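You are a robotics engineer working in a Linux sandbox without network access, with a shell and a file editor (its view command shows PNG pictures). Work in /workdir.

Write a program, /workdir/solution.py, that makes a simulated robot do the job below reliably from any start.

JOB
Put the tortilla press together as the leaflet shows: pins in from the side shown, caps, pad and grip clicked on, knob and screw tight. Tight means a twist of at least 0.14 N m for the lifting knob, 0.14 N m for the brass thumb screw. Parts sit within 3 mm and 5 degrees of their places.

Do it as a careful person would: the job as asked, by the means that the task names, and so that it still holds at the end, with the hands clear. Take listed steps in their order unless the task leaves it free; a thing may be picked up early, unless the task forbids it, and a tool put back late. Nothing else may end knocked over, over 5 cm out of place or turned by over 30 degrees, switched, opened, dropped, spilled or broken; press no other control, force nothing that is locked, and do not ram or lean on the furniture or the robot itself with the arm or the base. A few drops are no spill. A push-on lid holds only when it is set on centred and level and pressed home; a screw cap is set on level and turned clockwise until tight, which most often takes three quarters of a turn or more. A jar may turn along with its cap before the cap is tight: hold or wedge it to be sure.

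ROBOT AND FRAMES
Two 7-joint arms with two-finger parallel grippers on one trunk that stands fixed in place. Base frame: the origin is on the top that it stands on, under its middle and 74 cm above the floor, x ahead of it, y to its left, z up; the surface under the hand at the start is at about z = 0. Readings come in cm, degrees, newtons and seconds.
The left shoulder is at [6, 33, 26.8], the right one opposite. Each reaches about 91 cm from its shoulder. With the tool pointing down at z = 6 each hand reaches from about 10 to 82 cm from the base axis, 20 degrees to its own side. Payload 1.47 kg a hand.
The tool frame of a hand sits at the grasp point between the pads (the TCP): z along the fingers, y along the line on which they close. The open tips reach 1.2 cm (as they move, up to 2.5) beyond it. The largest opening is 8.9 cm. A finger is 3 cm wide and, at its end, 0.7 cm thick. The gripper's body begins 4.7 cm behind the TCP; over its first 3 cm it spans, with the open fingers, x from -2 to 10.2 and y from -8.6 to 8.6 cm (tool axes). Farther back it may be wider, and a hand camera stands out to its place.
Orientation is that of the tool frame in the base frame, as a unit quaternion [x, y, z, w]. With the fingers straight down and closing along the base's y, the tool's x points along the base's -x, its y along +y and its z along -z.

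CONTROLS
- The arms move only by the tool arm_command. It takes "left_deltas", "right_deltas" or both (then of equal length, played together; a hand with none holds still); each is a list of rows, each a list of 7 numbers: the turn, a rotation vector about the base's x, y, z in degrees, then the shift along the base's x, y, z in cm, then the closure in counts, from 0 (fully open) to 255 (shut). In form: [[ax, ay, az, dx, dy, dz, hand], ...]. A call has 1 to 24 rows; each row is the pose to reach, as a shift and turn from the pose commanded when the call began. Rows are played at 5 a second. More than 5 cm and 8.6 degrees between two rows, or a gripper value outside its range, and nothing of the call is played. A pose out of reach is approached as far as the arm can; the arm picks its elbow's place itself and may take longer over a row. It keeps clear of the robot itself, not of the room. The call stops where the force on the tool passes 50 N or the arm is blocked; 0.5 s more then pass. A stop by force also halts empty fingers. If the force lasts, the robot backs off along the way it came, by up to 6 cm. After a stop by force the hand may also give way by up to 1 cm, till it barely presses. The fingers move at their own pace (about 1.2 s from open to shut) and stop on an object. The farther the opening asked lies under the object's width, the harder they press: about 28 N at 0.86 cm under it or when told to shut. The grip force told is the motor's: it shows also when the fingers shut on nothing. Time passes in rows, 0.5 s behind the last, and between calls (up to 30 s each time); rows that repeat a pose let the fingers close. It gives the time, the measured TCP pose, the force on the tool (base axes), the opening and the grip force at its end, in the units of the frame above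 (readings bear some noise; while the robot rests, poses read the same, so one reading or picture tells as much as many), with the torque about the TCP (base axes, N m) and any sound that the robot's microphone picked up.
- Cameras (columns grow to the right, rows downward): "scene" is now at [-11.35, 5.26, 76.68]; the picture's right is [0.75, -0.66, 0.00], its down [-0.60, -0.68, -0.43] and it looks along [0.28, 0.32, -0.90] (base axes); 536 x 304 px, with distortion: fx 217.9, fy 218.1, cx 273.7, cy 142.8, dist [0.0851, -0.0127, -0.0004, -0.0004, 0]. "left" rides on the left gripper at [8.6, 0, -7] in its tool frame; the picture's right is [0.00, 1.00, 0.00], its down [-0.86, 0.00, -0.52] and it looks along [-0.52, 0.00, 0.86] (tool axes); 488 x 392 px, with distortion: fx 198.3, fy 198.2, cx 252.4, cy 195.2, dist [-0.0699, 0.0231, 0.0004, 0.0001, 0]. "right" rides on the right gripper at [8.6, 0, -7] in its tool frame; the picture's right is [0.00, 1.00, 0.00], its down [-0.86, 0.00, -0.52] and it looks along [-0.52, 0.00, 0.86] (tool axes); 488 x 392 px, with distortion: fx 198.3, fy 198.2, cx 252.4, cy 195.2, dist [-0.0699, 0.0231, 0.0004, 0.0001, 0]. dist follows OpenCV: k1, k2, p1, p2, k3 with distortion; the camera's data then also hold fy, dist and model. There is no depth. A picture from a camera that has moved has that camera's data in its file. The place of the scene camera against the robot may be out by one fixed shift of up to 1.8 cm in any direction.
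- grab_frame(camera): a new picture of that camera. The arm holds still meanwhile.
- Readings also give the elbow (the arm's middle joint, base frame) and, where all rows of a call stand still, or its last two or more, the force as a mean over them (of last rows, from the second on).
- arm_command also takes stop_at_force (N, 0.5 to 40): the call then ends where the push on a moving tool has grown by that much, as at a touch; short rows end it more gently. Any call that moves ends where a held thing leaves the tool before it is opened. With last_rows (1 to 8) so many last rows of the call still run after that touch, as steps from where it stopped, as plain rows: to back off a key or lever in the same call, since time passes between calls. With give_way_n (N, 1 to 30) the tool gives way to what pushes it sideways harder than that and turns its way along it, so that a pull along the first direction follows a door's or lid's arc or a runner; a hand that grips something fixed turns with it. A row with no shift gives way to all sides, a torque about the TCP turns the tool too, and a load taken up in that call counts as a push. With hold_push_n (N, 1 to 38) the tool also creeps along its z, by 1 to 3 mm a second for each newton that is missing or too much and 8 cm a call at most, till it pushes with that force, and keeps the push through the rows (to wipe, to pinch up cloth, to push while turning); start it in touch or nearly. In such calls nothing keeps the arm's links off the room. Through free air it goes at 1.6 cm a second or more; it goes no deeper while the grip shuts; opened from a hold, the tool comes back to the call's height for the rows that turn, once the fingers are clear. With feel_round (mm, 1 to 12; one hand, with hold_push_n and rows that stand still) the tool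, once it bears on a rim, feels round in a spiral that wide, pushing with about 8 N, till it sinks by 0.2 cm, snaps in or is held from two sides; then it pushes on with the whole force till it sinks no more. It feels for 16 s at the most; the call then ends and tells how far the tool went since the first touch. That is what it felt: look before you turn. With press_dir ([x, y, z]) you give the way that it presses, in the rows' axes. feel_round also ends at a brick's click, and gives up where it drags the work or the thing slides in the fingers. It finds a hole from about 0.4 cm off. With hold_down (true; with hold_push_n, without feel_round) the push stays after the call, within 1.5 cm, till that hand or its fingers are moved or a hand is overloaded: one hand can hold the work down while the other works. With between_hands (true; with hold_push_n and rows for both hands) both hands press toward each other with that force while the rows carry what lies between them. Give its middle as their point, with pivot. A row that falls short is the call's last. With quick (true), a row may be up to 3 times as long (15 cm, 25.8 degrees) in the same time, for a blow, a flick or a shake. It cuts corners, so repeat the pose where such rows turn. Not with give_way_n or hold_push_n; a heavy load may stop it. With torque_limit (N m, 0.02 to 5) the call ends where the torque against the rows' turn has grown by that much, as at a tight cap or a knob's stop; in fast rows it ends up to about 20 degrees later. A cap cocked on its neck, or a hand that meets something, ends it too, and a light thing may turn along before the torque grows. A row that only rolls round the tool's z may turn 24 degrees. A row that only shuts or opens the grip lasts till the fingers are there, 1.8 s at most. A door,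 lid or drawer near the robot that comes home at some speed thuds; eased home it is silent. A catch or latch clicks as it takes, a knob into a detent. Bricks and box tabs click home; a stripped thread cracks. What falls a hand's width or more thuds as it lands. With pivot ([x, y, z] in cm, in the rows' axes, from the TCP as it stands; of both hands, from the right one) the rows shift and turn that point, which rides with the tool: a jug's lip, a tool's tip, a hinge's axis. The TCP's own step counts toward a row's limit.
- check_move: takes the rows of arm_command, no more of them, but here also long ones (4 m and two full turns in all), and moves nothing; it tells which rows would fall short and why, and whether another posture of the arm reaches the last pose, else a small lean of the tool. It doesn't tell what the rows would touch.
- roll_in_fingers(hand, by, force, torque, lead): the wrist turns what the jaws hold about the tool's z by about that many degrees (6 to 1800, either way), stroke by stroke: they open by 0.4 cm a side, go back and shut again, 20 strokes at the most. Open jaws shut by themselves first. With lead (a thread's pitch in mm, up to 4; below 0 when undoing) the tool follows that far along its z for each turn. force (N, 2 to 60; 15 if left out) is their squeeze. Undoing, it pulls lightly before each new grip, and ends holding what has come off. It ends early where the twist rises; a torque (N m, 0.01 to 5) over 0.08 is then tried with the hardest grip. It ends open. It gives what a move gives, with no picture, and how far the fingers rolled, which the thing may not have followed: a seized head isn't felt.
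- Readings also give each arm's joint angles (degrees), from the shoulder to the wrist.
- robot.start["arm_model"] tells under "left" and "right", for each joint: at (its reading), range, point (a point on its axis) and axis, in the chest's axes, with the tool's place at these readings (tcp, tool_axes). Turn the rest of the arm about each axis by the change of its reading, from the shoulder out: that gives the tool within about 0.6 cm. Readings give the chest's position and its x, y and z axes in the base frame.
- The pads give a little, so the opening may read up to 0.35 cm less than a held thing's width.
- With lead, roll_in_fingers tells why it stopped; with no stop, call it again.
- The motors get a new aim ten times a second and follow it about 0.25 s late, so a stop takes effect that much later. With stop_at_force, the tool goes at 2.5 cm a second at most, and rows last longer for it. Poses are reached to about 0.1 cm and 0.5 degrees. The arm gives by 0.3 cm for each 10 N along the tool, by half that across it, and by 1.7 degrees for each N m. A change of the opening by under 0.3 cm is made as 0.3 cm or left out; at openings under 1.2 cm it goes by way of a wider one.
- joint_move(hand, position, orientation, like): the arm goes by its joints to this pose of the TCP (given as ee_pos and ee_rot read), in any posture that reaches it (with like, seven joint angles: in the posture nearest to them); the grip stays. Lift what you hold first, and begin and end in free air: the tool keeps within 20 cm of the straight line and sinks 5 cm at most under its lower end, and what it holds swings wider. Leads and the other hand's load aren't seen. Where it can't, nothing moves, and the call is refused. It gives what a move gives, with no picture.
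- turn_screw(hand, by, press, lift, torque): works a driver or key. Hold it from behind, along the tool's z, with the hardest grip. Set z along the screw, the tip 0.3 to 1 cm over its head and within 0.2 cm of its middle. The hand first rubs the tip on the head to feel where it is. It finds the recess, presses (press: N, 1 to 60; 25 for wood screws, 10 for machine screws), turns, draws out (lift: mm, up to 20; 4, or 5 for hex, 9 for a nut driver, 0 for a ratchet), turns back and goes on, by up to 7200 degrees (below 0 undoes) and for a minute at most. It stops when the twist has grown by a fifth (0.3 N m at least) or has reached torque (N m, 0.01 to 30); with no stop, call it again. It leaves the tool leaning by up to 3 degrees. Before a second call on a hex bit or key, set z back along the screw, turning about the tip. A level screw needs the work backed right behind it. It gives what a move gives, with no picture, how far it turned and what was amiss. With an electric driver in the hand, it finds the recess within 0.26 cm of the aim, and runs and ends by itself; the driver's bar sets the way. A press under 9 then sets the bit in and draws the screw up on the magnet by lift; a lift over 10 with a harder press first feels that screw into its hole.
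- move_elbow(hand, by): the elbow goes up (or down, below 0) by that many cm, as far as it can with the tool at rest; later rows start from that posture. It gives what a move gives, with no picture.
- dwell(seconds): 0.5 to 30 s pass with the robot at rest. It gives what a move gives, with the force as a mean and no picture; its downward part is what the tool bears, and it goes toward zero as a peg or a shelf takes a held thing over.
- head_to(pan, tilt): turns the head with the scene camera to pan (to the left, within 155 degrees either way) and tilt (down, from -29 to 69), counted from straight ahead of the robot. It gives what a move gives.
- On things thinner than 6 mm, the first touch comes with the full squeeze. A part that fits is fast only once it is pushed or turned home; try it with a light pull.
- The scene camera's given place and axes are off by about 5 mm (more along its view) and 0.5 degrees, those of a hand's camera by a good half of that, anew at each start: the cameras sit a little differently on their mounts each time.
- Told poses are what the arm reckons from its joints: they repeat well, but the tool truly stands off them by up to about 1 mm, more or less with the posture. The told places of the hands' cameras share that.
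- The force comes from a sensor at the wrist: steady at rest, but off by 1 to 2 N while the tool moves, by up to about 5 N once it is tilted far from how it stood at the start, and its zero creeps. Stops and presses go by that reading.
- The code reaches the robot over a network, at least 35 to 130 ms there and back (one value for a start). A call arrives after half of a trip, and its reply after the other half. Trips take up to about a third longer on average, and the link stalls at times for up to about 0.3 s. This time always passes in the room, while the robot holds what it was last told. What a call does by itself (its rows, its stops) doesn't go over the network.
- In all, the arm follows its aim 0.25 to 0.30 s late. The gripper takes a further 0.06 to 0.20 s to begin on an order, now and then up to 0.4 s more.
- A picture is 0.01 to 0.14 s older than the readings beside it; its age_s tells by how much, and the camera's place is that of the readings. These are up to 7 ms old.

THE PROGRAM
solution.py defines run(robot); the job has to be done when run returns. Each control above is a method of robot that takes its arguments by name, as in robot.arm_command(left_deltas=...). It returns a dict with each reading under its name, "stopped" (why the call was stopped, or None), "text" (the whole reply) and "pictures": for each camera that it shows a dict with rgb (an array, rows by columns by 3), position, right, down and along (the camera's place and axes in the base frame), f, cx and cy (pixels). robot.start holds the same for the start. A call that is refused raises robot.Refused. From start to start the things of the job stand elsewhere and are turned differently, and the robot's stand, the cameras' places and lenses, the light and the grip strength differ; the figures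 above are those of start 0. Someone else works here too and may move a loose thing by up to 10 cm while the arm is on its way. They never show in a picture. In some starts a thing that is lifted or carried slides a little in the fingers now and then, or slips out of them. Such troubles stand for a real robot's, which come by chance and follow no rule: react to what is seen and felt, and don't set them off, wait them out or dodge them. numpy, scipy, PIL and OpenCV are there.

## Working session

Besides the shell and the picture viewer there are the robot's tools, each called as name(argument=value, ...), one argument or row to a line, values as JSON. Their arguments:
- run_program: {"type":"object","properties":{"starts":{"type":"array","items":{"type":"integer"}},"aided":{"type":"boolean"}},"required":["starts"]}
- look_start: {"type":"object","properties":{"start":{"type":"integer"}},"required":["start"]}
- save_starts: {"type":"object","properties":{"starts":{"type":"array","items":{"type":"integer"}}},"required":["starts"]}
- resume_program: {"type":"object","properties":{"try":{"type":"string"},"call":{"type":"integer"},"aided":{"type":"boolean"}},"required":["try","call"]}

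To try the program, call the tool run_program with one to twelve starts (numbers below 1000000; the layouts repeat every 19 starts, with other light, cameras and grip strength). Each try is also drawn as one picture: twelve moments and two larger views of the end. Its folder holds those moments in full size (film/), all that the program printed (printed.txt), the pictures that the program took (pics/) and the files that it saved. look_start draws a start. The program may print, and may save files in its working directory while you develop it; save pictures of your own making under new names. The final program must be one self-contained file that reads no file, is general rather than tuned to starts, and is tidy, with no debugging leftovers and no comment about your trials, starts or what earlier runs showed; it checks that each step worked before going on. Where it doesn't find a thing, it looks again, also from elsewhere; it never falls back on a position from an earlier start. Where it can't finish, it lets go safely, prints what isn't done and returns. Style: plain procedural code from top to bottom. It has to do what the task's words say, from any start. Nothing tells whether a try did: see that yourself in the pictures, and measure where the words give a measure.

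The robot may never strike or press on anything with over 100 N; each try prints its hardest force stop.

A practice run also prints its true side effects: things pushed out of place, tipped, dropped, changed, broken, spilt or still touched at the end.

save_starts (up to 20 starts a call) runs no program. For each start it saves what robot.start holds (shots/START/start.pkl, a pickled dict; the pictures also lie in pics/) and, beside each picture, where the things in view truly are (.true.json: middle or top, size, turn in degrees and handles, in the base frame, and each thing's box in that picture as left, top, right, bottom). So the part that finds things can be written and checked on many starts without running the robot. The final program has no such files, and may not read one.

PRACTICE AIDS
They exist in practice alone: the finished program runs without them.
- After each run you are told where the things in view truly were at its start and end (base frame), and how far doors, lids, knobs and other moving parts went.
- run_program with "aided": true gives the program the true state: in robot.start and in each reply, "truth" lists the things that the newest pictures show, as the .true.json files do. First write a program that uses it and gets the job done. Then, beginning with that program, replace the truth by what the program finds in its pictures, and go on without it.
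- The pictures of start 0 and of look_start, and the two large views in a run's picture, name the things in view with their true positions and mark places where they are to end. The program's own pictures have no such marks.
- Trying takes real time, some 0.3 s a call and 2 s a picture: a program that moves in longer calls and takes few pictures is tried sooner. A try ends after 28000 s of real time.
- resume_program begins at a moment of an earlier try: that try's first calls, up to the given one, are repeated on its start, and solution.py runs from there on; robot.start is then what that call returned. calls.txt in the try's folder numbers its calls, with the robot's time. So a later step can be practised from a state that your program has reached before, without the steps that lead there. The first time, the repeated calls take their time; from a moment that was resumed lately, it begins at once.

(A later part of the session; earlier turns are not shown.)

```bash
cd /workdir && cat src/m_secure.py src/n_run.py; cat dev/x.py; cat dev/emb.py; cat /tmp/b1.txt /tmp/b2.txt | tail -5; ls -la /tmp/b*.pkl; ps aux | grep t_bear | head
```

```text
# ---------------------------------------------------------------- making the parts fast

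def come_to(name, tools, costs, opening, touching):
    """Brings a hand over the handiest of some tool frames, given in the axes of a part's bearer, and looks from there.

    Gives the hand, that frame's index and the views."""
    bearer, maps = SEATS[name][0], obstacles(*touching)
    table = np.array([strain(hand, WORLD[bearer] @ tools, (opening,), maps) + costs for hand in HANDS])
    if not np.isfinite(table.min()):
        make_room(0.0)
        raise Trouble("there is no room to work on the %s" % name)
    row, index = np.unravel_index(table.argmin(), table.shape)
    hand, before, views = HANDS[row], WORLD[bearer], []
    if name in ("plate", "lever"):
        travel(hand, hinge_viewpoint(hand, before @ tools[index], -1))
        views.append(look(hand))
    travel(hand, shifted(before @ tools[index], 5 * Z))
    set_gap(hand, opening)
    views.append(look(hand))
    check_bearer(name, views)
    if apart(before, WORLD[bearer]) > 1.5:
        raise Trouble("the press has shifted")
    return hand, index, views


def holds_at_seat(name):
    """The fitting grasps of a part on its seat, in its bearer's axes, with what speaks against each."""
    tools, costs = grasps(kind_of(name), True)
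    goals = spins(name, SEATS[name][1])
    return (goals[None] @ tools[:, None]).reshape(-1, 4, 4), np.repeat(costs, len(goals))


def out_of_seat(name, views):
    """Finds a part at its seat. Tells how far out it stands along its z."""
    if not on_seat(name, views):
        FAILED.append((views[-1]["camera"], views[-1]["tool"]))
        lose(name, "is not on its seat")
    return standing_out(name)


def press_till_snap(hand, direction, step):
    """Presses on bit by bit. Tells whether a snap was heard."""
    snaps, start, before = NOW["snaps"], tool(hand)[:3, 3], np.array(NOW[hand + "_force"])
    for _ in range(14):
        stopped = move(hand, shifted(tool(hand), direction * step), step)
        if stopped or NOW["snaps"] > snaps or (before - NOW[hand + "_force"]) @ direction > 30 or (tool(hand)[:3, 3] - start) @ direction > 1.5:
            break
    return NOW["snaps"] > snaps


def check_lying(name):
    """Makes sure that the liner, the plate or the lever lies in its place, and centres it within its hinge's play."""
    hinged = {"plate": "back cap", "lever": "front cap"}.get(name) in DONE
    handles = ("knob", "screw") if hinged and name == "plate" else (name,)
    if len(handles) > 1:
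        tools = np.array([SEATS[name][1] @ pointing_down(SEATS[handle][1][:3, 3] + Z * 3.7, yaw, lean) for handle in handles
                          for lean in (0, -15, 15) for yaw in (90, -90)])
        costs = np.zeros(len(tools))
    else:
        tools, costs = holds_at_seat(name)
    hand, index, views = come_to(name, tools, costs, max(OPENING[handle] for handle in handles), handles)
    if not on_seat(name, views):
        FAILED.append((hand, tool(hand)))
        if not hinged:
            forget(name)
        raise Trouble("the %s is not seen on its seat" % name)
    off = inverse(seat_of(name)) @ WORLD[name]
    if hinged and abs(at(off, (0, 12 * (name == "lever"), 0))[0]) > 0.12:
        close_at(hand, WORLD["base"] @ tools[index], handles[index * len(handles) // len(tools)])
        let_go(hand, gap(hand) + 1.2)
    elif not hinged and (np.linalg.norm(off[:3, 3]) > (0.3 if name == "liner" else 0.45) or np.linalg.norm(rotation_between(np.eye(4), off)) > 4.5):
        del BEARER[name]
        raise Trouble("the %s lies askew" % name)


def push_pin_home(name):
    tools, costs = holds_at_seat(name)
    hand, index, views = come_to(name, tools, costs, OPENING["pin"], (name,))
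    out = out_of_seat(name, views)
    if out > 0.17:
        home = WORLD["base"] @ tools[index]
        close_at(hand, shifted(home, seat_of(name)[:3, 2] * out), name)
        left = push(hand, shifted(home, seat_of(name)[:3, 2] * -0.3), 6, 0.2)
        let_go(hand, WIDTH["pin"] + 1.2)
        if left > 0.7:
            raise Trouble("the %s does not go home" % name)


def click_cap(name):
    """One finger holds the pin by pressing on its head, while the other squeezes the cap on."""
    pin, tip = name.replace("cap", "pin"), frame((-3.2, SEATS[name][1][1, 3], 4.4), turn(Y, 3))
    tools = np.array([tip @ pointing_down(X * OPEN_GAP / 2, yaw, lean) @ frame(-Z * tip_reach(OPEN_GAP))
                      for lean in (0, -12, 12) for yaw in (90, -90)])
    hand, index, views = come_to(name, tools, np.repeat([0, 1, 1], 2), OPEN_GAP, (name, pin))
    DONE.discard(pin)
    out = out_of_seat(name, views)
    if out_of_seat(pin, views) > 0.45:
        FAILED.append((hand, tool(hand)))
        raise Trouble("the %s has slid back" % pin)
    goal, snaps = shifted(WORLD["base"] @ tools[index], WORLD["base"][:3, 0] * max(0.0, out - 0.45)), NOW["snaps"]
    settle(hand, shifted(goal, 1.2 * Z))
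    if push(hand, goal, 6, 0.2) < 0.8:
        pressure = (28, 30, 25)[NOW["troubles"] % 3]
        for force, closure in ((8, 0), (18, 0), (pressure, 0), (pressure, 255), (2, 255)):
            CLOSURE[hand] = closure
            play(hand, [tool(hand)] * 7, hold_push_n=force, press_dir=[0, 0, -1])
        set_gap(hand, gap(hand) + 0.8)
    move(hand, shifted(tool(hand), 3 * Z), 1.0)
    if NOW["snaps"] == snaps:
        FAILED.append((hand, goal))
        raise Trouble("the %s has not clicked" % name)
    DONE.add(pin)


def click_pad(name):
    """Presses the pad home with the shut fingers."""
    top = SEATS[name][1][2, 3] + CORNERS[name][:, 2].max()
    tools = np.array([pointing_down((0, 0, top + 0.5), yaw, lean) @ frame(-Z * tip_reach(0)) for lean in (0, -10, 10) for yaw in range(0, 360, 30)])
    hand, index, views = come_to(name, tools, np.repeat([0, 1, 1], 12), 0.0, (name,))
    out_of_seat(name, views)
    goal, snaps = WORLD["plate"] @ tools[index], NOW["snaps"]
    move(hand, shifted(goal, Z))
    push(hand, shifted(goal, -Z), 6, 0.2)
    clicked = NOW["snaps"] > snaps or press_till_snap(hand, -Z, 0.25)
    move(hand, shifted(goal, 3 * Z))
    if not clicked:
        lose(name, "has not clicked")


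def click_grip(name):
    """Takes the grip again and pushes it home; faster at each try, so that the press has no time to slide."""
    tools, costs = holds_at_seat(name)
    hand, index, views = come_to(name, tools, costs, OPENING[name], (name, "lever"))
    along = seat_of(name)[:3, 2]
    close_at(hand, shifted(WORLD["lever"] @ tools[index], along * out_of_seat(name, views)), name)
    start, clicked = tool(hand), press_till_snap(hand, -along, min(0.3 + 0.7 * NOW["troubles"], 2.4))
    move(hand, shifted(tool(hand), 0.25 * along + Z * (start[2, 3] - tool(hand)[2, 3])), 0.5)
    let_go(hand, OPENING[name])
    if not clicked:
        raise Trouble("the grip has not clicked")


def tighten(name):
    """Rolls the knob or the screw down its thread till the twist tells that it is tight."""
    place, run = SEATS[name][1][:3, 3], ENTRY[name][0]
    tools = np.array([pointing_down(place + Z * (3.65 + run), yaw) for yaw in range(0, 360, 15)])
    hand, index, views = come_to(name, tools, 0, WIDTH[name] + 1.3, (name,))
    out = out_of_seat(name, views)
    goal = frame(middle_of(name, WORLD[name]) * [1, 1, 0] + Z * (seat_of(name)[2, 3] + 3.65 + out), (WORLD["plate"] @ tools[index])[:3, :3])
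    close_at(hand, goal, name)
    stopped = None
    for _ in range(4):
        stopped = stopped or call("roll_in_fingers", hand=hand, by=1440, force=15, torque=0.21, lead=1.5 if name == "screw" else 1.0)
    let_go(hand, WIDTH[name] + 1.3)
    views = [look(hand)]
    check_bearer(name, views)
    if out_of_seat(name, views) > 0.3 or "twist" not in (stopped or ""):
        raise Trouble("the %s is not tight" % name)
    if name == "screw":
        DONE.discard("plate")


SECURE = {"liner": check_lying, "plate": check_lying, "lever": check_lying, "pin": push_pin_home, "cap": click_cap,
          "pad": click_pad, "grip": click_grip, "knob": tighten, "screw": tighten}


# ---------------------------------------------------------------- the job

def work_on(name):
    """Does the next thing that is needed to get a part home."""
    if LOAD and (LOAD["name"] != name or LOAD["misses"] > 2 or not LOAD["way"]["fitting"]):
        set_down()
    elif LOST:
        find(next(iter(LOST)))
    elif LOAD:
        deliver(name)
    elif NOW.get("roomy for") != name and BEARER.get(name) != SEATS[name][0]:
        NOW["roomy for"] = name
        make_room(3.0 if "plate" in BEARER else 1.5)
    elif name not in BEARER and kind_of(name) in RESTS and name not in INSPECTED:
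        inspect(name)
    elif BEARER.get(name) != SEATS[name][0]:
        fetch(name)
    else:
        SECURE[kind_of(name)](name)
        put(name, seat_of(name))
        DONE.add(name)


def assemble():
    """Works through the leaflet's steps that are not done. Tells whether all of them are done then."""
    rounds, troubles = dict.fromkeys(SEATS, 0), dict.fromkeys(SEATS, 0)
    while len(DONE) < len(SEATS):
        name = next(name for name in SEATS if name not in DONE)
        if rounds[name] > 70 or troubles[name] > 15:
            return False
        rounds[name] += 1
        NOW["troubles"] = troubles[name]
        try:
            work_on(name)
        except Trouble as trouble:
            print("%s: %s" % (name, trouble))
            troubles[name] += 1
            if LOAD:
                LOAD["misses"] += 1
    return True


def clear_away():
    """Puts down what is still held and takes the hands clear."""
    for action in (lambda: LOAD and set_down(), lambda: LOAD and let_go(LOAD["hand"], OPEN_GAP), lambda: glide(BUSY[0], PARK[BUSY[0]])):
        try:
            action()
        except Trouble as trouble:
            print(trouble)


def run(robot):
    NOW.update(robot.start, robot=robot, snaps=0, surveys=0)
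    LOST.update(dict.fromkeys(("base", "board", "liner", "plate", "pad", "knob", "screw")))
    if assemble():
        DONE.difference_update(("plate", "back pin", "lever", "front pin"))
        assemble()
    clear_away()
    missing = [name for name in SEATS if name not in DONE]
    print("Not done: " + ", ".join(missing) if missing else "The press is put together.")


# ======================================================== development logger
import pickle, time, traceback, copy
np.set_printoptions(precision=2, suppress=True, linewidth=200)
TN={'base':'press base','board':'parts board','liner':'press liner','plate':'top plate','pad':'lever pad','knob':'lifting knob','screw':'brass thumb screw','lever':'press lever','grip':'lever grip','pin':'hinge pin','cap':'pin cap'}
_LOG=open('log.txt','w'); _N=[0]; _VIEWS=[]; _STATES=[]; _DEPTH=[0]
def log(*a):
    print('%4d %6.1f'%(_N[0],NOW.get('clock',0)),'  '*_DEPTH[0]+' '.join(str(x) for x in a),file=_LOG,flush=True)
def ps(T): return '%s x%.1f z%s'%(T[:3,3],heading(T[:3,0]),np.round(T[:3,2],3))
def terr(name,T):
    if T is None: return ''
    k=kind_of(name); ts=[t for t in (NOW.get('truth') or []) if t['name']==TN[k]]
    if not ts: return ''
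    m=middle_of(name,T); t=min(ts,key=lambda t:np.linalg.norm(m-t['centre']))
    if k in RESTS: return 'ERR %s tilt %.0f/%s'%(m-t['centre'],angle(T[:3,2],Z),t['tilt'])
    yaw=heading(T[:3,0])
    return 'ERR %s yaw %.1f'%(m-t['centre'],wrap(yaw-t['yaw']))
class _Spy:
    def __init__(s,r): s._r=r; s.start=r.start; s.Refused=r.Refused
    def __getattr__(s,n):
        f=getattr(s._r,n)
        def g(**k):
            _N[0]+=1
            try: r=f(**k)
            except s._r.Refused as e:
                log('REFUSED',n,str(e)[:200]); raise
            if n=='grab_frame':
                if 'truth' in r: NOW['truth']=r['truth']
                return r
            h=k.get('hand') or ('left' if 'left_deltas' in k else 'right')
            ex=[l for l in r['text'].split('\n') if l.startswith(('heard','fingers rolled'))]
            F=np.array(r[h+'_force'])
            if r['stopped'] or ex or np.linalg.norm(F)>4 or n!='arm_command':
                log('.',n[:5],h[0],r[h+'_ee_pos'],'F',F,'gap',r[h+'_finger_gap'],(r['stopped'] or '')[:70],ex or '','t=%.1f'%r['clock'])
            return r
        return g
def _wrap(fn,before=None,after=None,indent=False):
    f=globals()[fn]
    def g(*a,**k):
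        if before: log(before(*a,**k))
        _DEPTH[0]+=indent; t0=time.process_time()
        try: r=f(*a,**k)
        finally: _DEPTH[0]-=indent
        if after:
            s=after(r,*a,**k)
            if s: log(s+(' cpu %.1f'%(time.process_time()-t0) if time.process_time()-t0>1 else ''))
        return r
    globals()[fn]=g
def _state(): return copy.deepcopy(dict(WORLD=WORLD,BEARER=BEARER,MOUNT=MOUNT,LOAD=LOAD,LOST=LOST,DONE=DONE,FAILED=FAILED,BUSY=BUSY,CLOSURE=CLOSURE,WOOD=WOOD,NOW={k:v for k,v in NOW.items() if k not in ('robot','pictures','arm_model')}))
def _looked(v,hand):
    _VIEWS.append(dict(call=_N[0],camera=hand,told=v['tool']@MOUNT[hand],focal=v['focal'],centre=v['centre'],dist=v['dist'],tool=v['tool'],gap=v['gap'],joints={h:joints_of(h) for h in HANDS},state=_state()))
    return 'look %s %s'%(hand,ps(tool(hand)))
def _work(name):
    _STATES.append((_N[0],name,_state())); return '== work_on '+name
def _way(w): return w and '%s cost %.1f start-tool %s goal-tool %s'%(w['hand'],w['cost'],ps(w['start']@w['grasp']),ps(w['goal']@w['grasp']))
_wrap('look',after=_looked)
_wrap('work_on',before=_work,indent=True)
_wrap('fit_mount',after=lambda r,v:'mount %s share %.2f'%(r[0][:3,3]-[8.6,0,-7],r[1]))
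_wrap('search',after=lambda r,n,*a:'search %s mark %.2f %s %s'%(n,r[0],r[1] is not None and ps(r[1]),terr(n,r[1])))
_wrap('way_to_seat',after=lambda r,n,s:_DEPTH[0]<=2 and 'way_to_seat %s'%_way(r))
_wrap('way_by_table',after=lambda r,n,s:'way_by_table %s'%_way(r),indent=True)
_wrap('roomier_places',after=lambda r,*a:'roomier %s from %s cramp %.1f'%(len(r[0]) and '%s %.1f'%(ps(r[0][0]),r[1][0]),ps(WORLD['base']),cramping(WORLD['base'][None])[0]))
_wrap('way_to_shove',after=lambda r,n,*a:'way_to_shove %s %s'%(n,r and '%s %.1f %s -> %s'%(r['hand'],r['cost'],ps(r['start']),r['end'][:3,3])))
_wrap('push',after=lambda r,h,g,l,*a:'push left %.2f lim %s at %s'%(r,l,tool(h)[:3,3]))
_wrap('travel',after=lambda r,h,g:'travelled %s %s q%s'%(h,ps(tool(h)),joints_of(h).round(0)))
_wrap('out_of_seat',after=lambda r,n,*a:'out_of_seat %s %.2f'%(n,r))
_wrap('close_at',after=lambda r,h,g,n:'closed on %s gap %.2f at %s'%(n,gap(h),ps(tool(h))))
_wrap('let_go',after=lambda r,h,o:'let go')
_LAST={}
_fit=fit
def fit(name,T,views,*a,**k):
    r=_fit(name,T,views,*a,**k); _LAST.setdefault('shares',[]).append(r[1]); return r
_judged=judged
def judged(*a,**k):
    r=_judged(*a,**k); _LAST.setdefault('marks',[]).append(r[0]); return r
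def _clear(f):
    def g(*a,**k):
        _LAST.clear(); return f(*a,**k)
    return g
for _n in ('refit','check_loose','check_load'): globals()[_n]=_clear(globals()[_n])
_wrap('refit',after=lambda r,n,v,*a,**k:'refit %s %s share %.2f col %.2f %s %s'%(n,r,max(_LAST['shares']),colour_match(n,WORLD[n],v),ps(WORLD[n]),terr(n,WORLD[n])))
_wrap('check_loose',after=lambda r,n,v:'loose %s mark %.2f %s %s'%(n,max(_LAST['marks']),ps(WORLD[n]),terr(n,WORLD[n])))
_wrap('check_load',after=lambda r,v:'load share %.2f n%d moved %s turned %s %s'%(max(_LAST['shares']),len(_LAST['shares']),middle_of(LOAD['name'],LOAD['frame'])-middle_of(LOAD['name'],LOAD['taken']),rotation_between(LOAD['taken'],LOAD['frame']).round(1),terr(LOAD['name'],load_frame()))+' TAKEN '+terr(LOAD['name'],tool(LOAD['hand'])@LOAD['taken'])+' s0 %.2f'%_LAST['shares'][0])
_wrap('lose',before=lambda n,w:'LOSE %s %s marks %s'%(n,w,np.round(max(_LAST.get('marks',[0])),2)))
for _n in ('find','fetch','deliver','set_down','make_room','clear_away'): _wrap(_n,before=lambda *a,_n=_n:_n+' '+' '.join(map(str,a)),indent=True)
_print=print
def print(*a,**k):
    if 'file' not in k: log('PRINT',*a); _print('[%d %.0f]'%(_N[0],NOW.get('clock',0)),*a)
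    else: _print(*a,**k)
_run=run
def run(robot):
    try: _run(_Spy(robot))
    except Exception:
        print(traceback.format_exc()[-1200:])
    finally:
        pickle.dump(dict(views=_VIEWS,states=_STATES,ROOM={k:(v.astype(np.float16) if v.dtype.kind=='f' else v) for k,v in ROOM.items()}),open('log.pkl','wb'))
        print('cpu %.0f'%time.process_time())
"""emb.py run call experiment.py : builds solution.py that restores the logged state at that call (a view's call or a work_on call) and runs exp(robot)"""
import sys,base64,zlib,subprocess
exec(open('/workdir/dev/rl.py').read())
R=Run(sys.argv[1]); call=int(sys.argv[2])
cands=[(c,0,v['state']) for c,v in R.views.items() if c<=call]+[(c,1,st) for c,n,st in R.states if c<=call]
c,_,st=sorted(cands,key=lambda x:x[:2])[-1]
st=copy.deepcopy(st); st['MOUNT']=R.mount
st['NOW']={k:v for k,v in st['NOW'].items() if k in ('snaps','surveys','troubles','roomy for','seen closely')}
room={k:(v.astype(np.float16) if v.dtype.kind=='f' else v) for k,v in R.room.items()}
blob=base64.b64encode(zlib.compress(pickle.dumps((st,room),2))).decode()
open('/tmp/exp.py','w').write('''
import base64,zlib
_BLOB=%r
def _run(robot):
    st,room=pickle.loads(zlib.decompress(base64.b64decode(_BLOB)))
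    for k,v in st.items():
        g=globals()[k]
        if isinstance(g,list): g[:]=v
        else: g.update(v)
    ROOM.update({k:(v.astype(np.float32) if v.dtype.kind=='f' else v) for k,v in room.items()})
    NOW.update(robot.start,robot=robot)
    if 'left_ee_pos' not in NOW or 'right_ee_pos' not in NOW: call('dwell',seconds=0.5)
    _N[0]=%d
    exp(robot)
'''%(blob,call)+open(sys.argv[3]).read())
print('state of call',c); subprocess.call(['/workdir/dev/mk.sh','/tmp/exp.py'])
-rw-r--r-- 1 agent agent 8888 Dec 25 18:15 /tmp/b1.pkl
-rw-r--r-- 1 agent agent 4594 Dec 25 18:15 /tmp/b2.pkl
agent     9594  0.0  0.0   4320  2692 ?        S    18:15   0:00 grep t_bear
```

```bash
cd /workdir && cat dev/t_caps.py | head -40; python3 dev/t_caps.py 038 | cut -c1-220
```

```text
import glob,re,sys
for r in sorted(sum([glob.glob('/workdir/runs/%s_*'%a) for a in sys.argv[1:]],[])):
    L=open(r+'/log.txt').read().split('\n'); name=None
    for i,l in enumerate(L):
        if '== work_on' in l: name=l.split('work_on ')[1]
        if name and 'cap' in name and 'push left' in l and 'gap 8.9' in L[i+1] and ' . arm' in L[i+1]:
            s='';j=i+1
            while ' . arm' in L[j]:
                F=[float(x) for x in re.search(r'F \[([^\]]*)\]',L[j]).group(1).split()]; g=float(re.search(r'gap ([\d.]+)',L[j]).group(1))
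                if j>i+2: s+=' | N%4.1f S%4.1f g%.2f%s'%(F[2],(F[0]**2+F[1]**2)**.5,g,'*' if 'snap' in L[j] else ' ')
                j+=1
            print(r[-11:].replace('start',''),name[0],L[i+1].split()[4],s,'' if '*' in s else 'FAIL')
038_17 b l  | N26.8 S11.3 g8.99  | N26.8 S11.2 g8.96  | N 1.6 S 5.5 g7.59  FAIL
038_17 b l  | N29.3 S11.0 g8.99  | N28.7 S11.0 g8.99  | N 2.3 S 6.9 g7.63  FAIL
038_17 b l  | N25.2 S 5.3 g8.99  | N25.3 S 4.0 g8.68  | N 2.8 S 9.9 g7.63  FAIL
038_17 b l  | N27.6 S 5.1 g8.99  | N26.1 S 6.5 g8.96  | N 2.7 S10.3 g7.59  FAIL
038_17 b l  | N29.6 S 9.8 g8.99  | N29.9 S10.6 g8.99  | N 3.6 S 5.0 g7.63* 
038_17 f l  | N31.5 S 1.9 g8.99  | N28.4 S 2.3 g8.96  | N 0.7 S11.0 g7.63* 
038_20 b l  | N29.4 S12.8 g9.04  | N27.2 S 8.3 g7.76* | N 1.8 S 7.1 g7.60  
038_20 f r  | N27.3 S 6.3 g9.00  | N27.8 S 5.8 g8.92  | N 1.3 S 5.6 g7.60* 
038_21 b l  | N28.1 S 5.7 g9.00  | N27.6 S 5.4 g7.96* | N 1.3 S14.4 g7.59  
038_21 f l  | N28.0 S 8.4 g8.97  | N26.6 S 7.5 g7.93* | N 2.4 S 7.9 g7.64  
038_23 b l  | N27.3 S10.0 g8.99  | N27.8 S 6.4 g7.92* | N 2.5 S13.3 g7.60  
038_23 f l  | N30.5 S12.4 g8.99  | N28.5 S11.3 g8.13* | N 2.2 S 4.8 g7.60  
038_29 b l  | N28.4 S12.2 g9.04  | N27.9 S 9.9 g7.92  | N 1.4 S 9.6 g7.60  FAIL
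038_29 b l  | N32.6 S15.0 g9.04  | N27.9 S 9.4 g7.81  | N 1.8 S 9.2 g7.63* 
038_29 f r  | N27.6 S11.9 g9.00  | N27.7 S10.6 g8.96  | N 1.5 S 4.5 g7.63* 
038_31 b l  | N27.0 S 5.4 g9.02  | N27.7 S 4.3 g7.94* | N-0.1 S14.4 g7.62  
038_31 f l  | N27.9 S10.8 g8.99  | N27.3 S 8.2 g7.87* | N 2.5 S 5.7 g7.62  
038_33 b l  | N27.1 S10.0 g8.99  | N27.4 S 8.8 g7.99* | N 2.3 S 4.9 g7.64  
038_33 f l  | N25.9 S 4.2 g8.96  | N29.4 S11.5 g7.97* | N 0.9 S10.5 g7.59  
038_36 b l  | N31.3 S11.7 g8.99  | N28.6 S 9.6 g8.96  | N 1.3 S 5.0 g7.63* 
038_36 f l  | N28.7 S 1.0 g8.99  | N25.7 S 1.8 g8.96  | N 1.5 S10.3 g7.60* 
038_38 b l  | N27.6 S11.9 g9.05  | N27.7 S 9.7 g7.95* | N 2.0 S 5.0 g7.60  
038_38 f l  | N27.9 S 8.6 g9.05  | N26.7 S 3.5 g7.92* | N 4.5 S12.0 g7.60  
038_43 b l  | N27.4 S 5.5 g9.00  | N26.8 S 8.8 g8.07* 
038_43 f l  | N27.8 S 9.1 g9.00  | N26.3 S 9.3 g8.01* | N 0.5 S 4.8 g7.59  
038_44 b l  | N27.4 S12.3 g9.03  | N27.1 S 9.6 g7.89* | N 1.8 S 6.5 g7.59  
038_49 b r  | N26.2 S 5.6 g8.96  | N26.0 S 4.7 g8.87* | N 2.0 S 4.5 g7.63  
038_49 f r  | N28.0 S 7.6 g8.99  | N25.4 S 5.0 g8.96* 
```

```bash
cd /workdir; cat dev/lg.sh; cat dev/rl.py
```

```text
#!/bin/bash
# lg.sh run from to [width]
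awk -v a=$2 -v b=$3 '$1>=a && $1<=b' /workdir/runs/$1/log.txt | grep -v " look \|== work_on" | sed -E 's/  +/ /g; s/stopped in row ([0-9]+) \([a-z]+ hand\): the force on the tool changed.*  ?t=/STOP\1 t=/; s/\[ /[/g' | cut -c1-${4:-190}
"""Offline access to the views of a logged run: R=Run('026_start1'); v=R.view(191) restores the state and gives the view."""
import pickle,glob,sys,time,copy,os
for f in sorted(glob.glob('/workdir/src/[a-y]_*.py')): exec(open(f).read())
np.set_printoptions(precision=2, suppress=True, linewidth=200)
TN={'base':'press base','board':'parts board','liner':'press liner','plate':'top plate','pad':'lever pad','knob':'lifting knob','screw':'brass thumb screw','lever':'press lever','grip':'lever grip','pin':'hinge pin','cap':'pin cap'}
def ps(T): return '%s x%.1f z%s'%(T[:3,3],heading(T[:3,0]),np.round(T[:3,2],3))
def terr(name,T):
    if T is None: return ''
    k=kind_of(name); ts=[t for t in (NOW.get('truth') or []) if t['name']==TN[k]]
    if not ts: return ''
    m=middle_of(name,T); t=min(ts,key=lambda t:np.linalg.norm(m-t['centre']))
    if k in RESTS: return 'ERR %s tilt %.0f/%s'%(m-t['centre'],angle(T[:3,2],Z),t['tilt'])
    return 'ERR %s yaw %.1f'%(m-t['centre'],wrap(heading(T[:3,0])-t['yaw']))
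def restore(st):
    st=copy.deepcopy(st)
    for T in st['WORLD'].values(): T[:3,:3]=Rotation.from_matrix(T[:3,:3]).as_matrix()
    for k,v in st.items():
        g=globals()[k]
        if isinstance(g,list): g[:]=v
        else: g.clear(); g.update(v)
class Run:
    def __init__(s,name):
        s.dir='/workdir/runs/'+name; d=pickle.load(open(s.dir+'/log.pkl','rb'))
        s.views={v['call']:v for v in d['views']}; s.files=dict(zip(s.views,sorted((f for f in glob.glob(s.dir+'/pics/*.png') if not os.path.basename(f).startswith('000')),key=lambda f:int(os.path.basename(f).split('_')[0])))); s.states=d['states']
        s.room={k:(v.astype(np.float32) if v.dtype.kind=='f' else v) for k,v in d['ROOM'].items()}; ROOM.update(s.room)
        s.mount=None; m={}
        for h in HANDS:
            cs=[c for c in sorted(s.views) if s.views[c]['camera']==h][:3]
            if len(cs)==3:
                v0=s.views[cs[0]]; MOUNT[h]=inverse(v0['tool'])@v0['told']; m[h]=fit_mount([s.view(c,False) for c in cs])[0]
        s.mount=m; MOUNT.update(m)
    def state(s,call):
        ROOM.update(s.room); restore([st for st in s.states if st[0]<=call][-1][2]); MOUNT.update(s.mount)
    def view(s,call,state=True):
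        m=s.views[call]; st=m['state']
        if state: ROOM.update(s.room); restore(st); MOUNT.update(s.mount)
        rgb=cv2.imread(s.files[call])[:,:,::-1].copy()
        L=st['LOAD']; loads=[(shape_of(L['name']),m['tool']@L['frame'])] if L else []
        pic=dict(rgb=rgb,position=m['told'][:3,3],right=m['told'][:3,0],down=m['told'][:3,1],along=m['told'][:3,2],f=m['focal'][0],fy=m['focal'][1],cx=m['centre'][0],cy=m['centre'][1],dist=m['dist'])
        return make_view(pic,m['camera'],m['tool'],m['gap'],robot_shapes(m['joints'],m['camera']),loads)
def overlay(v,things,sc=2,held=()):
    """things: names in WORLD or (name,T)"""
    im=cv2.resize(v['rgb'][:,:,::-1],None,fx=sc,fy=sc,interpolation=cv2.INTER_CUBIC)
    for th in things:
        n,T=(th,WORLD[th]) if isinstance(th,str) else th
        isload=LOAD and LOAD['name']==n
        p,uv,nr=seen_edges(v,shape_of(n),T,[] if isload else (neighbours(n,T) if n in WORLD else [])+v['loads'])
        if len(p)<2: continue
        off,st=edge_offsets(v,uv,nr,1.5); ok=(abs(off)<1.1)&(st>4)
        for u,o in zip(uv,ok): cv2.circle(im,tuple(int(round(x*16)) for x in (u+.5)*sc-.5),12,(0,255,0) if o else (255,0,255),-1,cv2.LINE_AA,4)
    return im
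def grid(ims,cols,out):
    H=max(i.shape[0] for i in ims);W=max(i.shape[1] for i in ims)
    ims=[cv2.copyMakeBorder(i,0,H-i.shape[0],0,W-i.shape[1],0) for i in ims]
    while len(ims)%cols: ims.append(ims[0]*0)
    cv2.imwrite(out,np.vstack([np.hstack(ims[i:i+cols]) for i in range(0,len(ims),cols)]))
def crop(im,v,point,half,sc):
    u=project(v,[point])[0]*sc; x,y=int(u[0]),int(u[1]); h=int(half*sc)
    im=cv2.copyMakeBorder(im,h,h,h,h,0); x=min(max(x,0),im.shape[1]-2*h); y=min(max(y,0),im.shape[0]-2*h)
    return im[y:y+2*h,x:x+2*h]
def checks(R):
    """(part name, view calls) of each check_bearer in the log"""
    out=[];cur=[];name=None;skip=False
    for l in open(R.dir+'/log.txt'):
        w=l.split()
        if len(w)<4 or not w[0].isdigit(): continue
        if w[2]=='==': name=' '.join(w[4:]); cur=[]; skip=False
        elif w[2] in ('find','fetch'): skip=True
        elif w[2]=='look': cur.append(int(w[0]))
        elif w[2]=='closed': cur=[]
        elif w[2:4]==['refit','base'] and not skip and cur: out.append((name,list(cur),w[4]=='True'))
    return out
def true_frame(name):
    t=[t for t in NOW.get('truth') or [] if t['name']==TN[kind_of(name)]]
    if not t: return None
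    T=flat(0,0,t[0]['yaw']); T[:2,3]=np.array(t[0]['centre'][:2])-at(T,MIDDLE[name])[:2]; return T
```

```bash
cd /workdir && for s in 17 20 21 23 29 31 33 36 38 43 44 49; do echo "== $s"; cat runs/038_start$s/printed.txt | cut -c1-110 | head -24; done
```

```text
== 17
[157 294] back cap: the back cap has not clicked
[182 346] back cap: the back cap has not clicked
[205 396] back cap: the back cap has not clicked
[229 447] back cap: the back cap has not clicked
[506 1213] front cap: the base has been moved
[614 1457] The press is put together.
[614 1457] cpu 156
== 20
[440 1030] The press is put together.
[440 1030] cpu 95
== 21
[35 86] liner: the liner or its seat has shifted
[79 163] plate: the base has been moved
[85 174] plate: the base can't be found
[120 244] plate: the base has been moved
[126 255] plate: the base can't be found
[347 926] screw: the base has been moved
[467 1160] grip: the grip has slipped out of the fingers
[573 1364] The press is put together.
[573 1364] cpu 175
== 23
[72 138] plate: the base has been moved
[78 148] plate: the base can't be found
[111 213] plate: the base has been moved
[117 223] plate: the base can't be found
[148 286] plate: the base has been moved
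[154 296] plate: the base can't be found
[468 1126] front cap: the front pin has slid back
[543 1270] The press is put together.
[543 1270] cpu 142
== 29
[163 295] back cap: the back cap has not clicked
[255 589] knob: the base has been moved
[319 854] plate: the base has been moved
[329 880] plate: the base has been moved
[339 904] plate: the base has been moved
[491 1174] plate: the base has been moved
[526 1252] plate: the base has been moved
[536 1277] plate: the base has been moved
[546 1302] plate: the base has been moved
[556 1327] plate: the base has been moved
[580 1382] The press is put together.
[580 1382] cpu 231
== 31
[202 379] knob: the knob is not where it was
[453 1095] The press is put together.
[453 1095] cpu 100
== 33
[66 124] plate: the plate has turned in the fingers
[305 796] lever: the lever has slipped out of the fingers
[320 822] lever: the lever lies askew
[412 974] grip: the grip is not where it was
[467 1066] grip: the grip does not go in
[494 1105] grip: the grip does not go in
[520 1143] grip: the grip does not go in
[573 1235] grip: the grip does not go in
[600 1275] grip: the grip does not go in
[627 1315] grip: the grip does not go in
[682 1410] grip: the grip does not go in
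[708 1449] grip: the grip does not go in
[733 1487] grip: the grip does not go in
[793 1585] grip: the grip does not go in
[824 1628] grip: the grip does not go in
[853 1671] grip: the grip does not go in
[907 1763] grip: the grip does not go in
[933 1802] grip: the grip does not go in
[958 1840] grip: the grip does not go in
[968 1858] Not done: grip
[968 1858] cpu 143
== 36
[141 243] back cap: the back pin has slid back
[495 1154] The press is put together.
[495 1154] cpu 97
== 38
[441 1030] The press is put together.
[441 1030] cpu 97
== 43
[153 281] pad: the fingers did not close on the pad
[426 1040] The press is put together.
[426 1040] cpu 81
== 44
[456 1088] back pin: the back pin is not on its seat
[492 1158] The press is put together.
[492 1158] cpu 109
== 49
[53 117] liner: the liner is not where it was
[189 342] pad: the pad is not on its seat
[333 898] screw: the base has been moved
[392 1016] front pin: the base has been moved
[399 1028] front pin: the base can't be found
[475 1188] front cap: the base has been moved
[492 1240] front cap: the base has been moved
[509 1291] front cap: the base has been moved
[578 1432] plate: the base has been moved
[616 1522] plate: the base has been moved
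[653 1602] plate: the base has been moved
[692 1684] plate: the base has been moved
[729 1765] plate: the base has been moved
[764 1841] plate: the base has been moved
[801 1921] plate: the base has been moved
[836 1999] plate: the base has been moved
[892 2116] The press is put together.
[892 2116] cpu 430
```

```bash
cd /workdir && dev/lg.sh 038_start43 138 160 200; echo; dev/lg.sh 038_start49 170 200 200
```

```text
 139 257.4 travelled left [22.54 45.12 12.1 ] x-89.4 z[0. -0.17 -0.98] q[-14. -50. -33. 170. -19. 62. -115.]
 140 257.4 search pad mark 1.87 [22.69 44.94 0.05] x5.1 z[-0. 0. 1.] ERR [-0.01 0.04 0.05] tilt 0/0 cpu 2.9
 140 257.4 fetch pad
 140 257.4 way_to_seat left cost 2.4 start-tool [23.21 45.24 3.14] x30.0 z[-0.22 -0.13 -0.97] goal-tool [36.04 47.61 7.81] x30.0 z[-0.22 -0.13 -0.97]
 142 262.2 . joint l [22.53, 45.16, 18.11] F [-0.1 0.6 -0.1] gap 8.4 t=263.7
 143 268.2 travelled left [23.18 45.26 11.11] x30.0 z[-0.23 -0.12 -0.97] q[-66. -35. 34. 163. 18. 64. -20.]
 145 269.9 loose pad mark 1.57 [22.66 44.9 0.04] x7.9 z[-0. -0. 1.] ERR [-0.04 -0. 0.04] tilt 0/0
 147 271.5 loose pad mark 0.63 [22.67 44.9 0.04] x10.8 z[-0. -0. 1.] ERR [-1.53 -9.5 0.04] tilt 0/0
 149 274.7 push left 0.09 lim 6 at [23.26 45.21 3.19]
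 153 280.6 let go
 153 280.6 PRINT pad: the fingers did not close on the pad
 153 280.6 find pad
 155 282.4 . joint l [23.35, 45.44, 17.97] F [0. 0.7 0.4] gap 4.25 t=283.9
 156 288.4 travelled left [17.84 47.69 20.38] x150.2 z[0.15 -0.09 -0.98] q[-70. -64. 6. 166. 15. 80. 80.]
 160 299.0 travelled left [22.68 39.33 20.29] x-90.4 z[-0. 0.18 -0.98] q[11. -72. -14. 167. -24. 86. -81.]

 170 316.4 travelled right [50.18 -3.91 11.53] x160.0 z[-0. 0. -1.] q[16. 20. 19. 112. -8. 49. -121.]
 172 317.9 loose pad mark 2.05 [50.13 -3.89 0.78] x-6.4 z[-0. 0. 1.] ERR [0.03 0.01 -0.02] tilt 0/0
 174 319.3 loose pad mark 1.86 [50.14 -3.89 0.78] x-7.0 z[-0. 0. 1.] ERR [0.04 0.01 -0.02] tilt 0/0
 176 322.4 push left 0.04 lim 6 at [50.13 -3.92 3.6 ]
 177 323.9 closed on pad gap 2.41 at [50.13 -3.91 3.62] x160.3 z[0.01 0. -1. ]
 178 325.4 push left 0.10 lim 10 at [50.17 -3.87 5.04]
 178 325.4 deliver pad
 180 330.3 travelled right [31.2 17.7 12.7] x59.9 z[-0. 0. -1.] q[56. 24. 9. 102. -4. 54. 7.]
 181 330.3 load share 0.76 n5 moved [-0.04 0.01 0. ] turned [-0. 0. -0.] ERR [-0.01 -0.02 -0.04] tilt 0/0 TAKEN ERR [0. 0.01 -0.04] tilt 0/0 s0 0.70
 181 330.3 refit base True share 0.83 col 0.70 [31.2 17.65 0. ] x-101.4 z[0. 0. 1.] ERR [0. -0.05 0.24] yaw -0.4
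 181 330.3 refit plate True share 0.91 col 0.96 [31.19 17.64 2.5 ] x-101.2 z[-0. -0. 1.] ERR [0.05 -0.05 -0.01] yaw -0.2
 182 333.2 push left 0.08 lim 6 at [31.16 17.66 9.03]
 183 333.2 refit base True share 0.82 col 0.67 [31.22 17.65 0. ] x-101.4 z[0. 0. 1.] ERR [0.02 -0.05 0.24] yaw -0.4
 183 333.2 refit plate True share 0.90 col 0.94 [31.2 17.64 2.49] x-101.2 z[-0. -0. 1.] ERR [0.06 -0.06 -0.02] yaw -0.2
 184 336.4 push left 0.02 lim 4 at [31.2 17.63 7.7 ]
 186 339.1 let go
 187 340.4 travelled right [31.15 17.54 14.01] x48.7 z[0.01 0. -1. ] q[57. 23. 8. 102. -4. 55. 18.]
 189 341.9 refit base True share 0.84 col 0.75 [31.24 17.68 0. ] x-101.5 z[0. 0. 1.] ERR [0.04 -0.02 0.24] yaw -0.5
 189 341.9 refit plate True share 0.92 col 0.97 [31.22 17.66 2.48] x-101.3 z[-0.01 -0. 1. ] ERR [0.08 -0.03 -0.04] yaw -0.3
 189 341.9 refit pad True share 0.65 col 0.30 [31.16 17.67 5.96] x-101.3 z[-0.01 -0. 1. ] ERR [-0.05 -0.03 1.16] tilt 0/0
 189 341.9 LOSE pad is not on its seat marks 0
 189 341.9 PRINT pad: the pad is not on its seat
 189 341.9 find pad
 192 348.1 . joint l [25.95, 76.93, 38.06] F [0.5 0. -0.3] gap 3.39 t=349.8
 194 355.5 travelled left [36.01 14.84 20.28] x-30.2 z[-0.15 0.09 -0.98] q[-3. -16. 32. 134. 8. 70. -6.]
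 197 356.7 . joint l [35.99, 14.8, 20.3] F [-0.1 -0.1 -0.3] gap 3.39 t=358.2
 198 360.7 travelled left [31.18 12.08 20.33] x-89.9 z[-0. 0.17 -0.99] q[42. -21. 2. 141. -7. 67. -43.]
 200 365.3 travelled left [36.05 20.49 20.28] x30.1 z[-0.15 -0.09 -0.98] q[17. -21. 1. 141. 8. 67. 44.]
```

```bash
cd /workdir && dev/lg.sh 038_start44 452 470 200; echo; dev/lg.sh 038_start49 385 446 170 | grep -v "travelled\| joint"
```

```text
 455 1087.8 travelled left [44.53 34.52 10.23] x-93.2 z[-0. -0. -1.] q[-12. -4. 10. 144. 1. 40. -96.]
 456 1087.8 refit base True share 0.64 col 0.73 [34.63 30.42 0. ] x-94.0 z[0. 0. 1.] ERR [0.03 0.12 0.24] yaw -1.0 cpu 1.2
 456 1087.8 refit back pin False share 0.46 col 0.62 [43.9 25.47 3.6 ] x0.0 z[0.07 1. 0. ] ERR [0. -0.09 0.1 ] tilt 90/90
 456 1087.8 LOSE back pin is not on its seat marks 0
 456 1087.8 PRINT back pin: the back pin is not on its seat
 456 1087.8 find back pin
 457 1093.1 travelled left [49.81 30.01 20.3 ] x0.1 z[-0.17 0. -0.98] q[-10. 4. 14. 115. -0. 71. 4.]
 459 1095.6 travelled left [46.98 25.11 20.35] x-60.3 z[-0.09 0.15 -0.98] q[-4. -3. 18. 124. -7. 67. -43.]
 461 1100.2 travelled left [43.33 28.59 21.04] x60.2 z[0.09 0.15 -0.98] q[-19. -22. 28. 141. 2. 55. 67.]
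 462 1100.2 refit back pin True share 0.81 col 0.70 [43.9 25.55 3.6 ] x86.0 z[0.07 1. -0.01] ERR [0.04 -0.01 0.06] tilt 91/90
 464 1102.1 . joint l [43.33, 28.56, 21.04] F [-0.9 0.3 0.2] gap 3.45 t=1103.5
 465 1105.1 travelled left [44.49 34.61 10.69] x86.3 z[-0. -0.01 -1. ] q[3. -5. -6. 144. -0. 41. 84.]
 466 1105.1 refit base True share 0.78 col 0.24 [34.59 30.3 0. ] x-93.8 z[0. 0. 1.] ERR [-0.01 -0. 0.24] yaw -0.8
 466 1105.1 refit back pin True share 0.96 col 0.70 [43.89 25.58 3.62] x-84.9 z[0.07 1. 0. ] ERR [0. 0.02 0.12] tilt 90/90
 466 1105.1 out_of_seat back pin 0.21
 468 1109.1 push left 0.09 lim 6 at [44.5 34.66 5.62]

 385 1004.8 loose front pin mark 0.90 [26.23 -12.27 2.1 ] x96.6 z[-0.1 0.99 -0. ] ERR [-0.03 0.05 -0. ] tilt 90/90
 386 1007.0 push left 0.05 lim 6 at [25.31 -3.18 3.72]
 387 1008.5 closed on front pin gap 1.51 at [25.3 -3.18 3.72] x-84.2 z[0. 0. -1.]
 388 1010.1 push left 0.07 lim 10 at [25.34 -3.23 5.19]
 388 1010.1 deliver front pin
 392 1015.6 load share 0.77 n5 moved [-0.06 0.01 0. ] turned [0. 0. 0.] ERR [-0.01 0.12 -0.04] tilt 90/90 TAKEN ERR [-0.01 0.06 -0.05] tilt 90/90 s0 0.67
 392 1015.6 refit base False share 0.55 col 0.54 [31.19 17.74 0. ] x-101.2 z[0. 0. 1.] ERR [-0.01 0.04 0.24] yaw -0.2
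 392 1015.6 LOSE base has been moved marks 0
 392 1015.6 PRINT front pin: the base has been moved
 392 1015.6 find base
 399 1027.5 search base mark 0.00 False cpu 4.5
 399 1027.5 PRINT front pin: the base can't be found
 399 1027.5 set_down 
 402 1039.1 push left 0.05 lim 4 at [38.51 32.73 3.11]
 404 1042.2 let go
 404 1042.2 find base
 411 1052.6 search base mark 1.09 [31.2 18.07 -0.1 ] x-103.2 z[0. -0. 1.] ERR [0. 0.37 0.14] yaw -2.2 cpu 14.9
 411 1052.6 find front pin
 417 1076.8 search front pin mark 1.22 [47.52 32.85 0.19] x-178.6 z[-1. -0.03 0.08] ERR [0.08 0.04 -0.05] tilt 85/94 cpu 6.0
 423 1092.7 search front pin mark 1.12 [47.5 32.77 0.22] x-179.6 z[-1. -0.01 0.08] ERR [0.06 0.04 -0.04] tilt 86/94 cpu 5.8
 423 1092.7 fetch front pin
 423 1092.7 way_to_seat left cost 2.5 start-tool [38.59 32.71 3. ] x0.4 z[-0.08 -0. -1. ] goal-tool [23.31 24.85 5.67] x-103.2 z[-0.17 0.04 -0.98]
 425 1101.3 loose front pin mark 1.58 [47.46 32.68 0.21] x179.7 z[-1. 0.01 0.08] ERR [0.03 0. -0.04] tilt 86/94
 427 1102.8 loose front pin mark 1.48 [47.41 32.65 0.19] x179.5 z[-1. 0.01 0.08] ERR [-0.02 -0. -0.06] tilt 86/94
 429 1106.1 push left 0.05 lim 6 at [38.53 32.76 2.94]
 430 1107.6 closed on front pin gap 1.57 at [38.54 32.75 2.93] x-0.5 z[-0.08 0. -1. ]
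 431 1109.0 push left 0.06 lim 10 at [38.49 32.77 4.45]
 431 1109.0 deliver front pin
 434 1114.0 load share 0.77 n5 moved [-0.01 -0. -0. ] turned [0. 0. -0.1] ERR [-0.04 0.09 -0.05] tilt 90/89 TAKEN ERR [-0.05 0.08 -0.05] tilt 90/89 s0 0.77
 434 1114.0 refit base True share 0.58 col 0.23 [31.26 18.12 0. ] x-102.9 z[0. 0. 1.] ERR [0.06 0.42 0.24] yaw -1.9
 435 1117.4 push left 0.08 lim 6 at [24.98 32.35 5.65]
 436 1117.4 refit base True share 0.58 col 0.13 [31.27 18.14 0. ] x-102.8 z[0. 0. 1.] ERR [0.07 0.44 0.24] yaw -1.8 cpu 1.1
 437 1121.6 push left 0.13 lim 6 at [24.77 30.93 5.52]
 438 1125.9 push left 0.01 lim 6 at [23.27 24.7 5.62]
 440 1128.6 let go
 444 1131.8 refit base True share 0.55 col 0.09 [31.27 18.09 0. ] x-103.0 z[0. 0. 1.] ERR [0.07 0.39 0.24] yaw -2.0 cpu 1.2
 444 1131.8 refit front pin True share 0.61 col 0.60 [21.12 16.09 3.6 ] x79.5 z[0.2 0.98 -0.01] ERR [0.11 0.26 -0.03] tilt 90/89
 444 1131.8 out_of_seat front pin 0.67
 446 1136.7 push left 0.04 lim 6 at [23.19 24.99 5.49]
```

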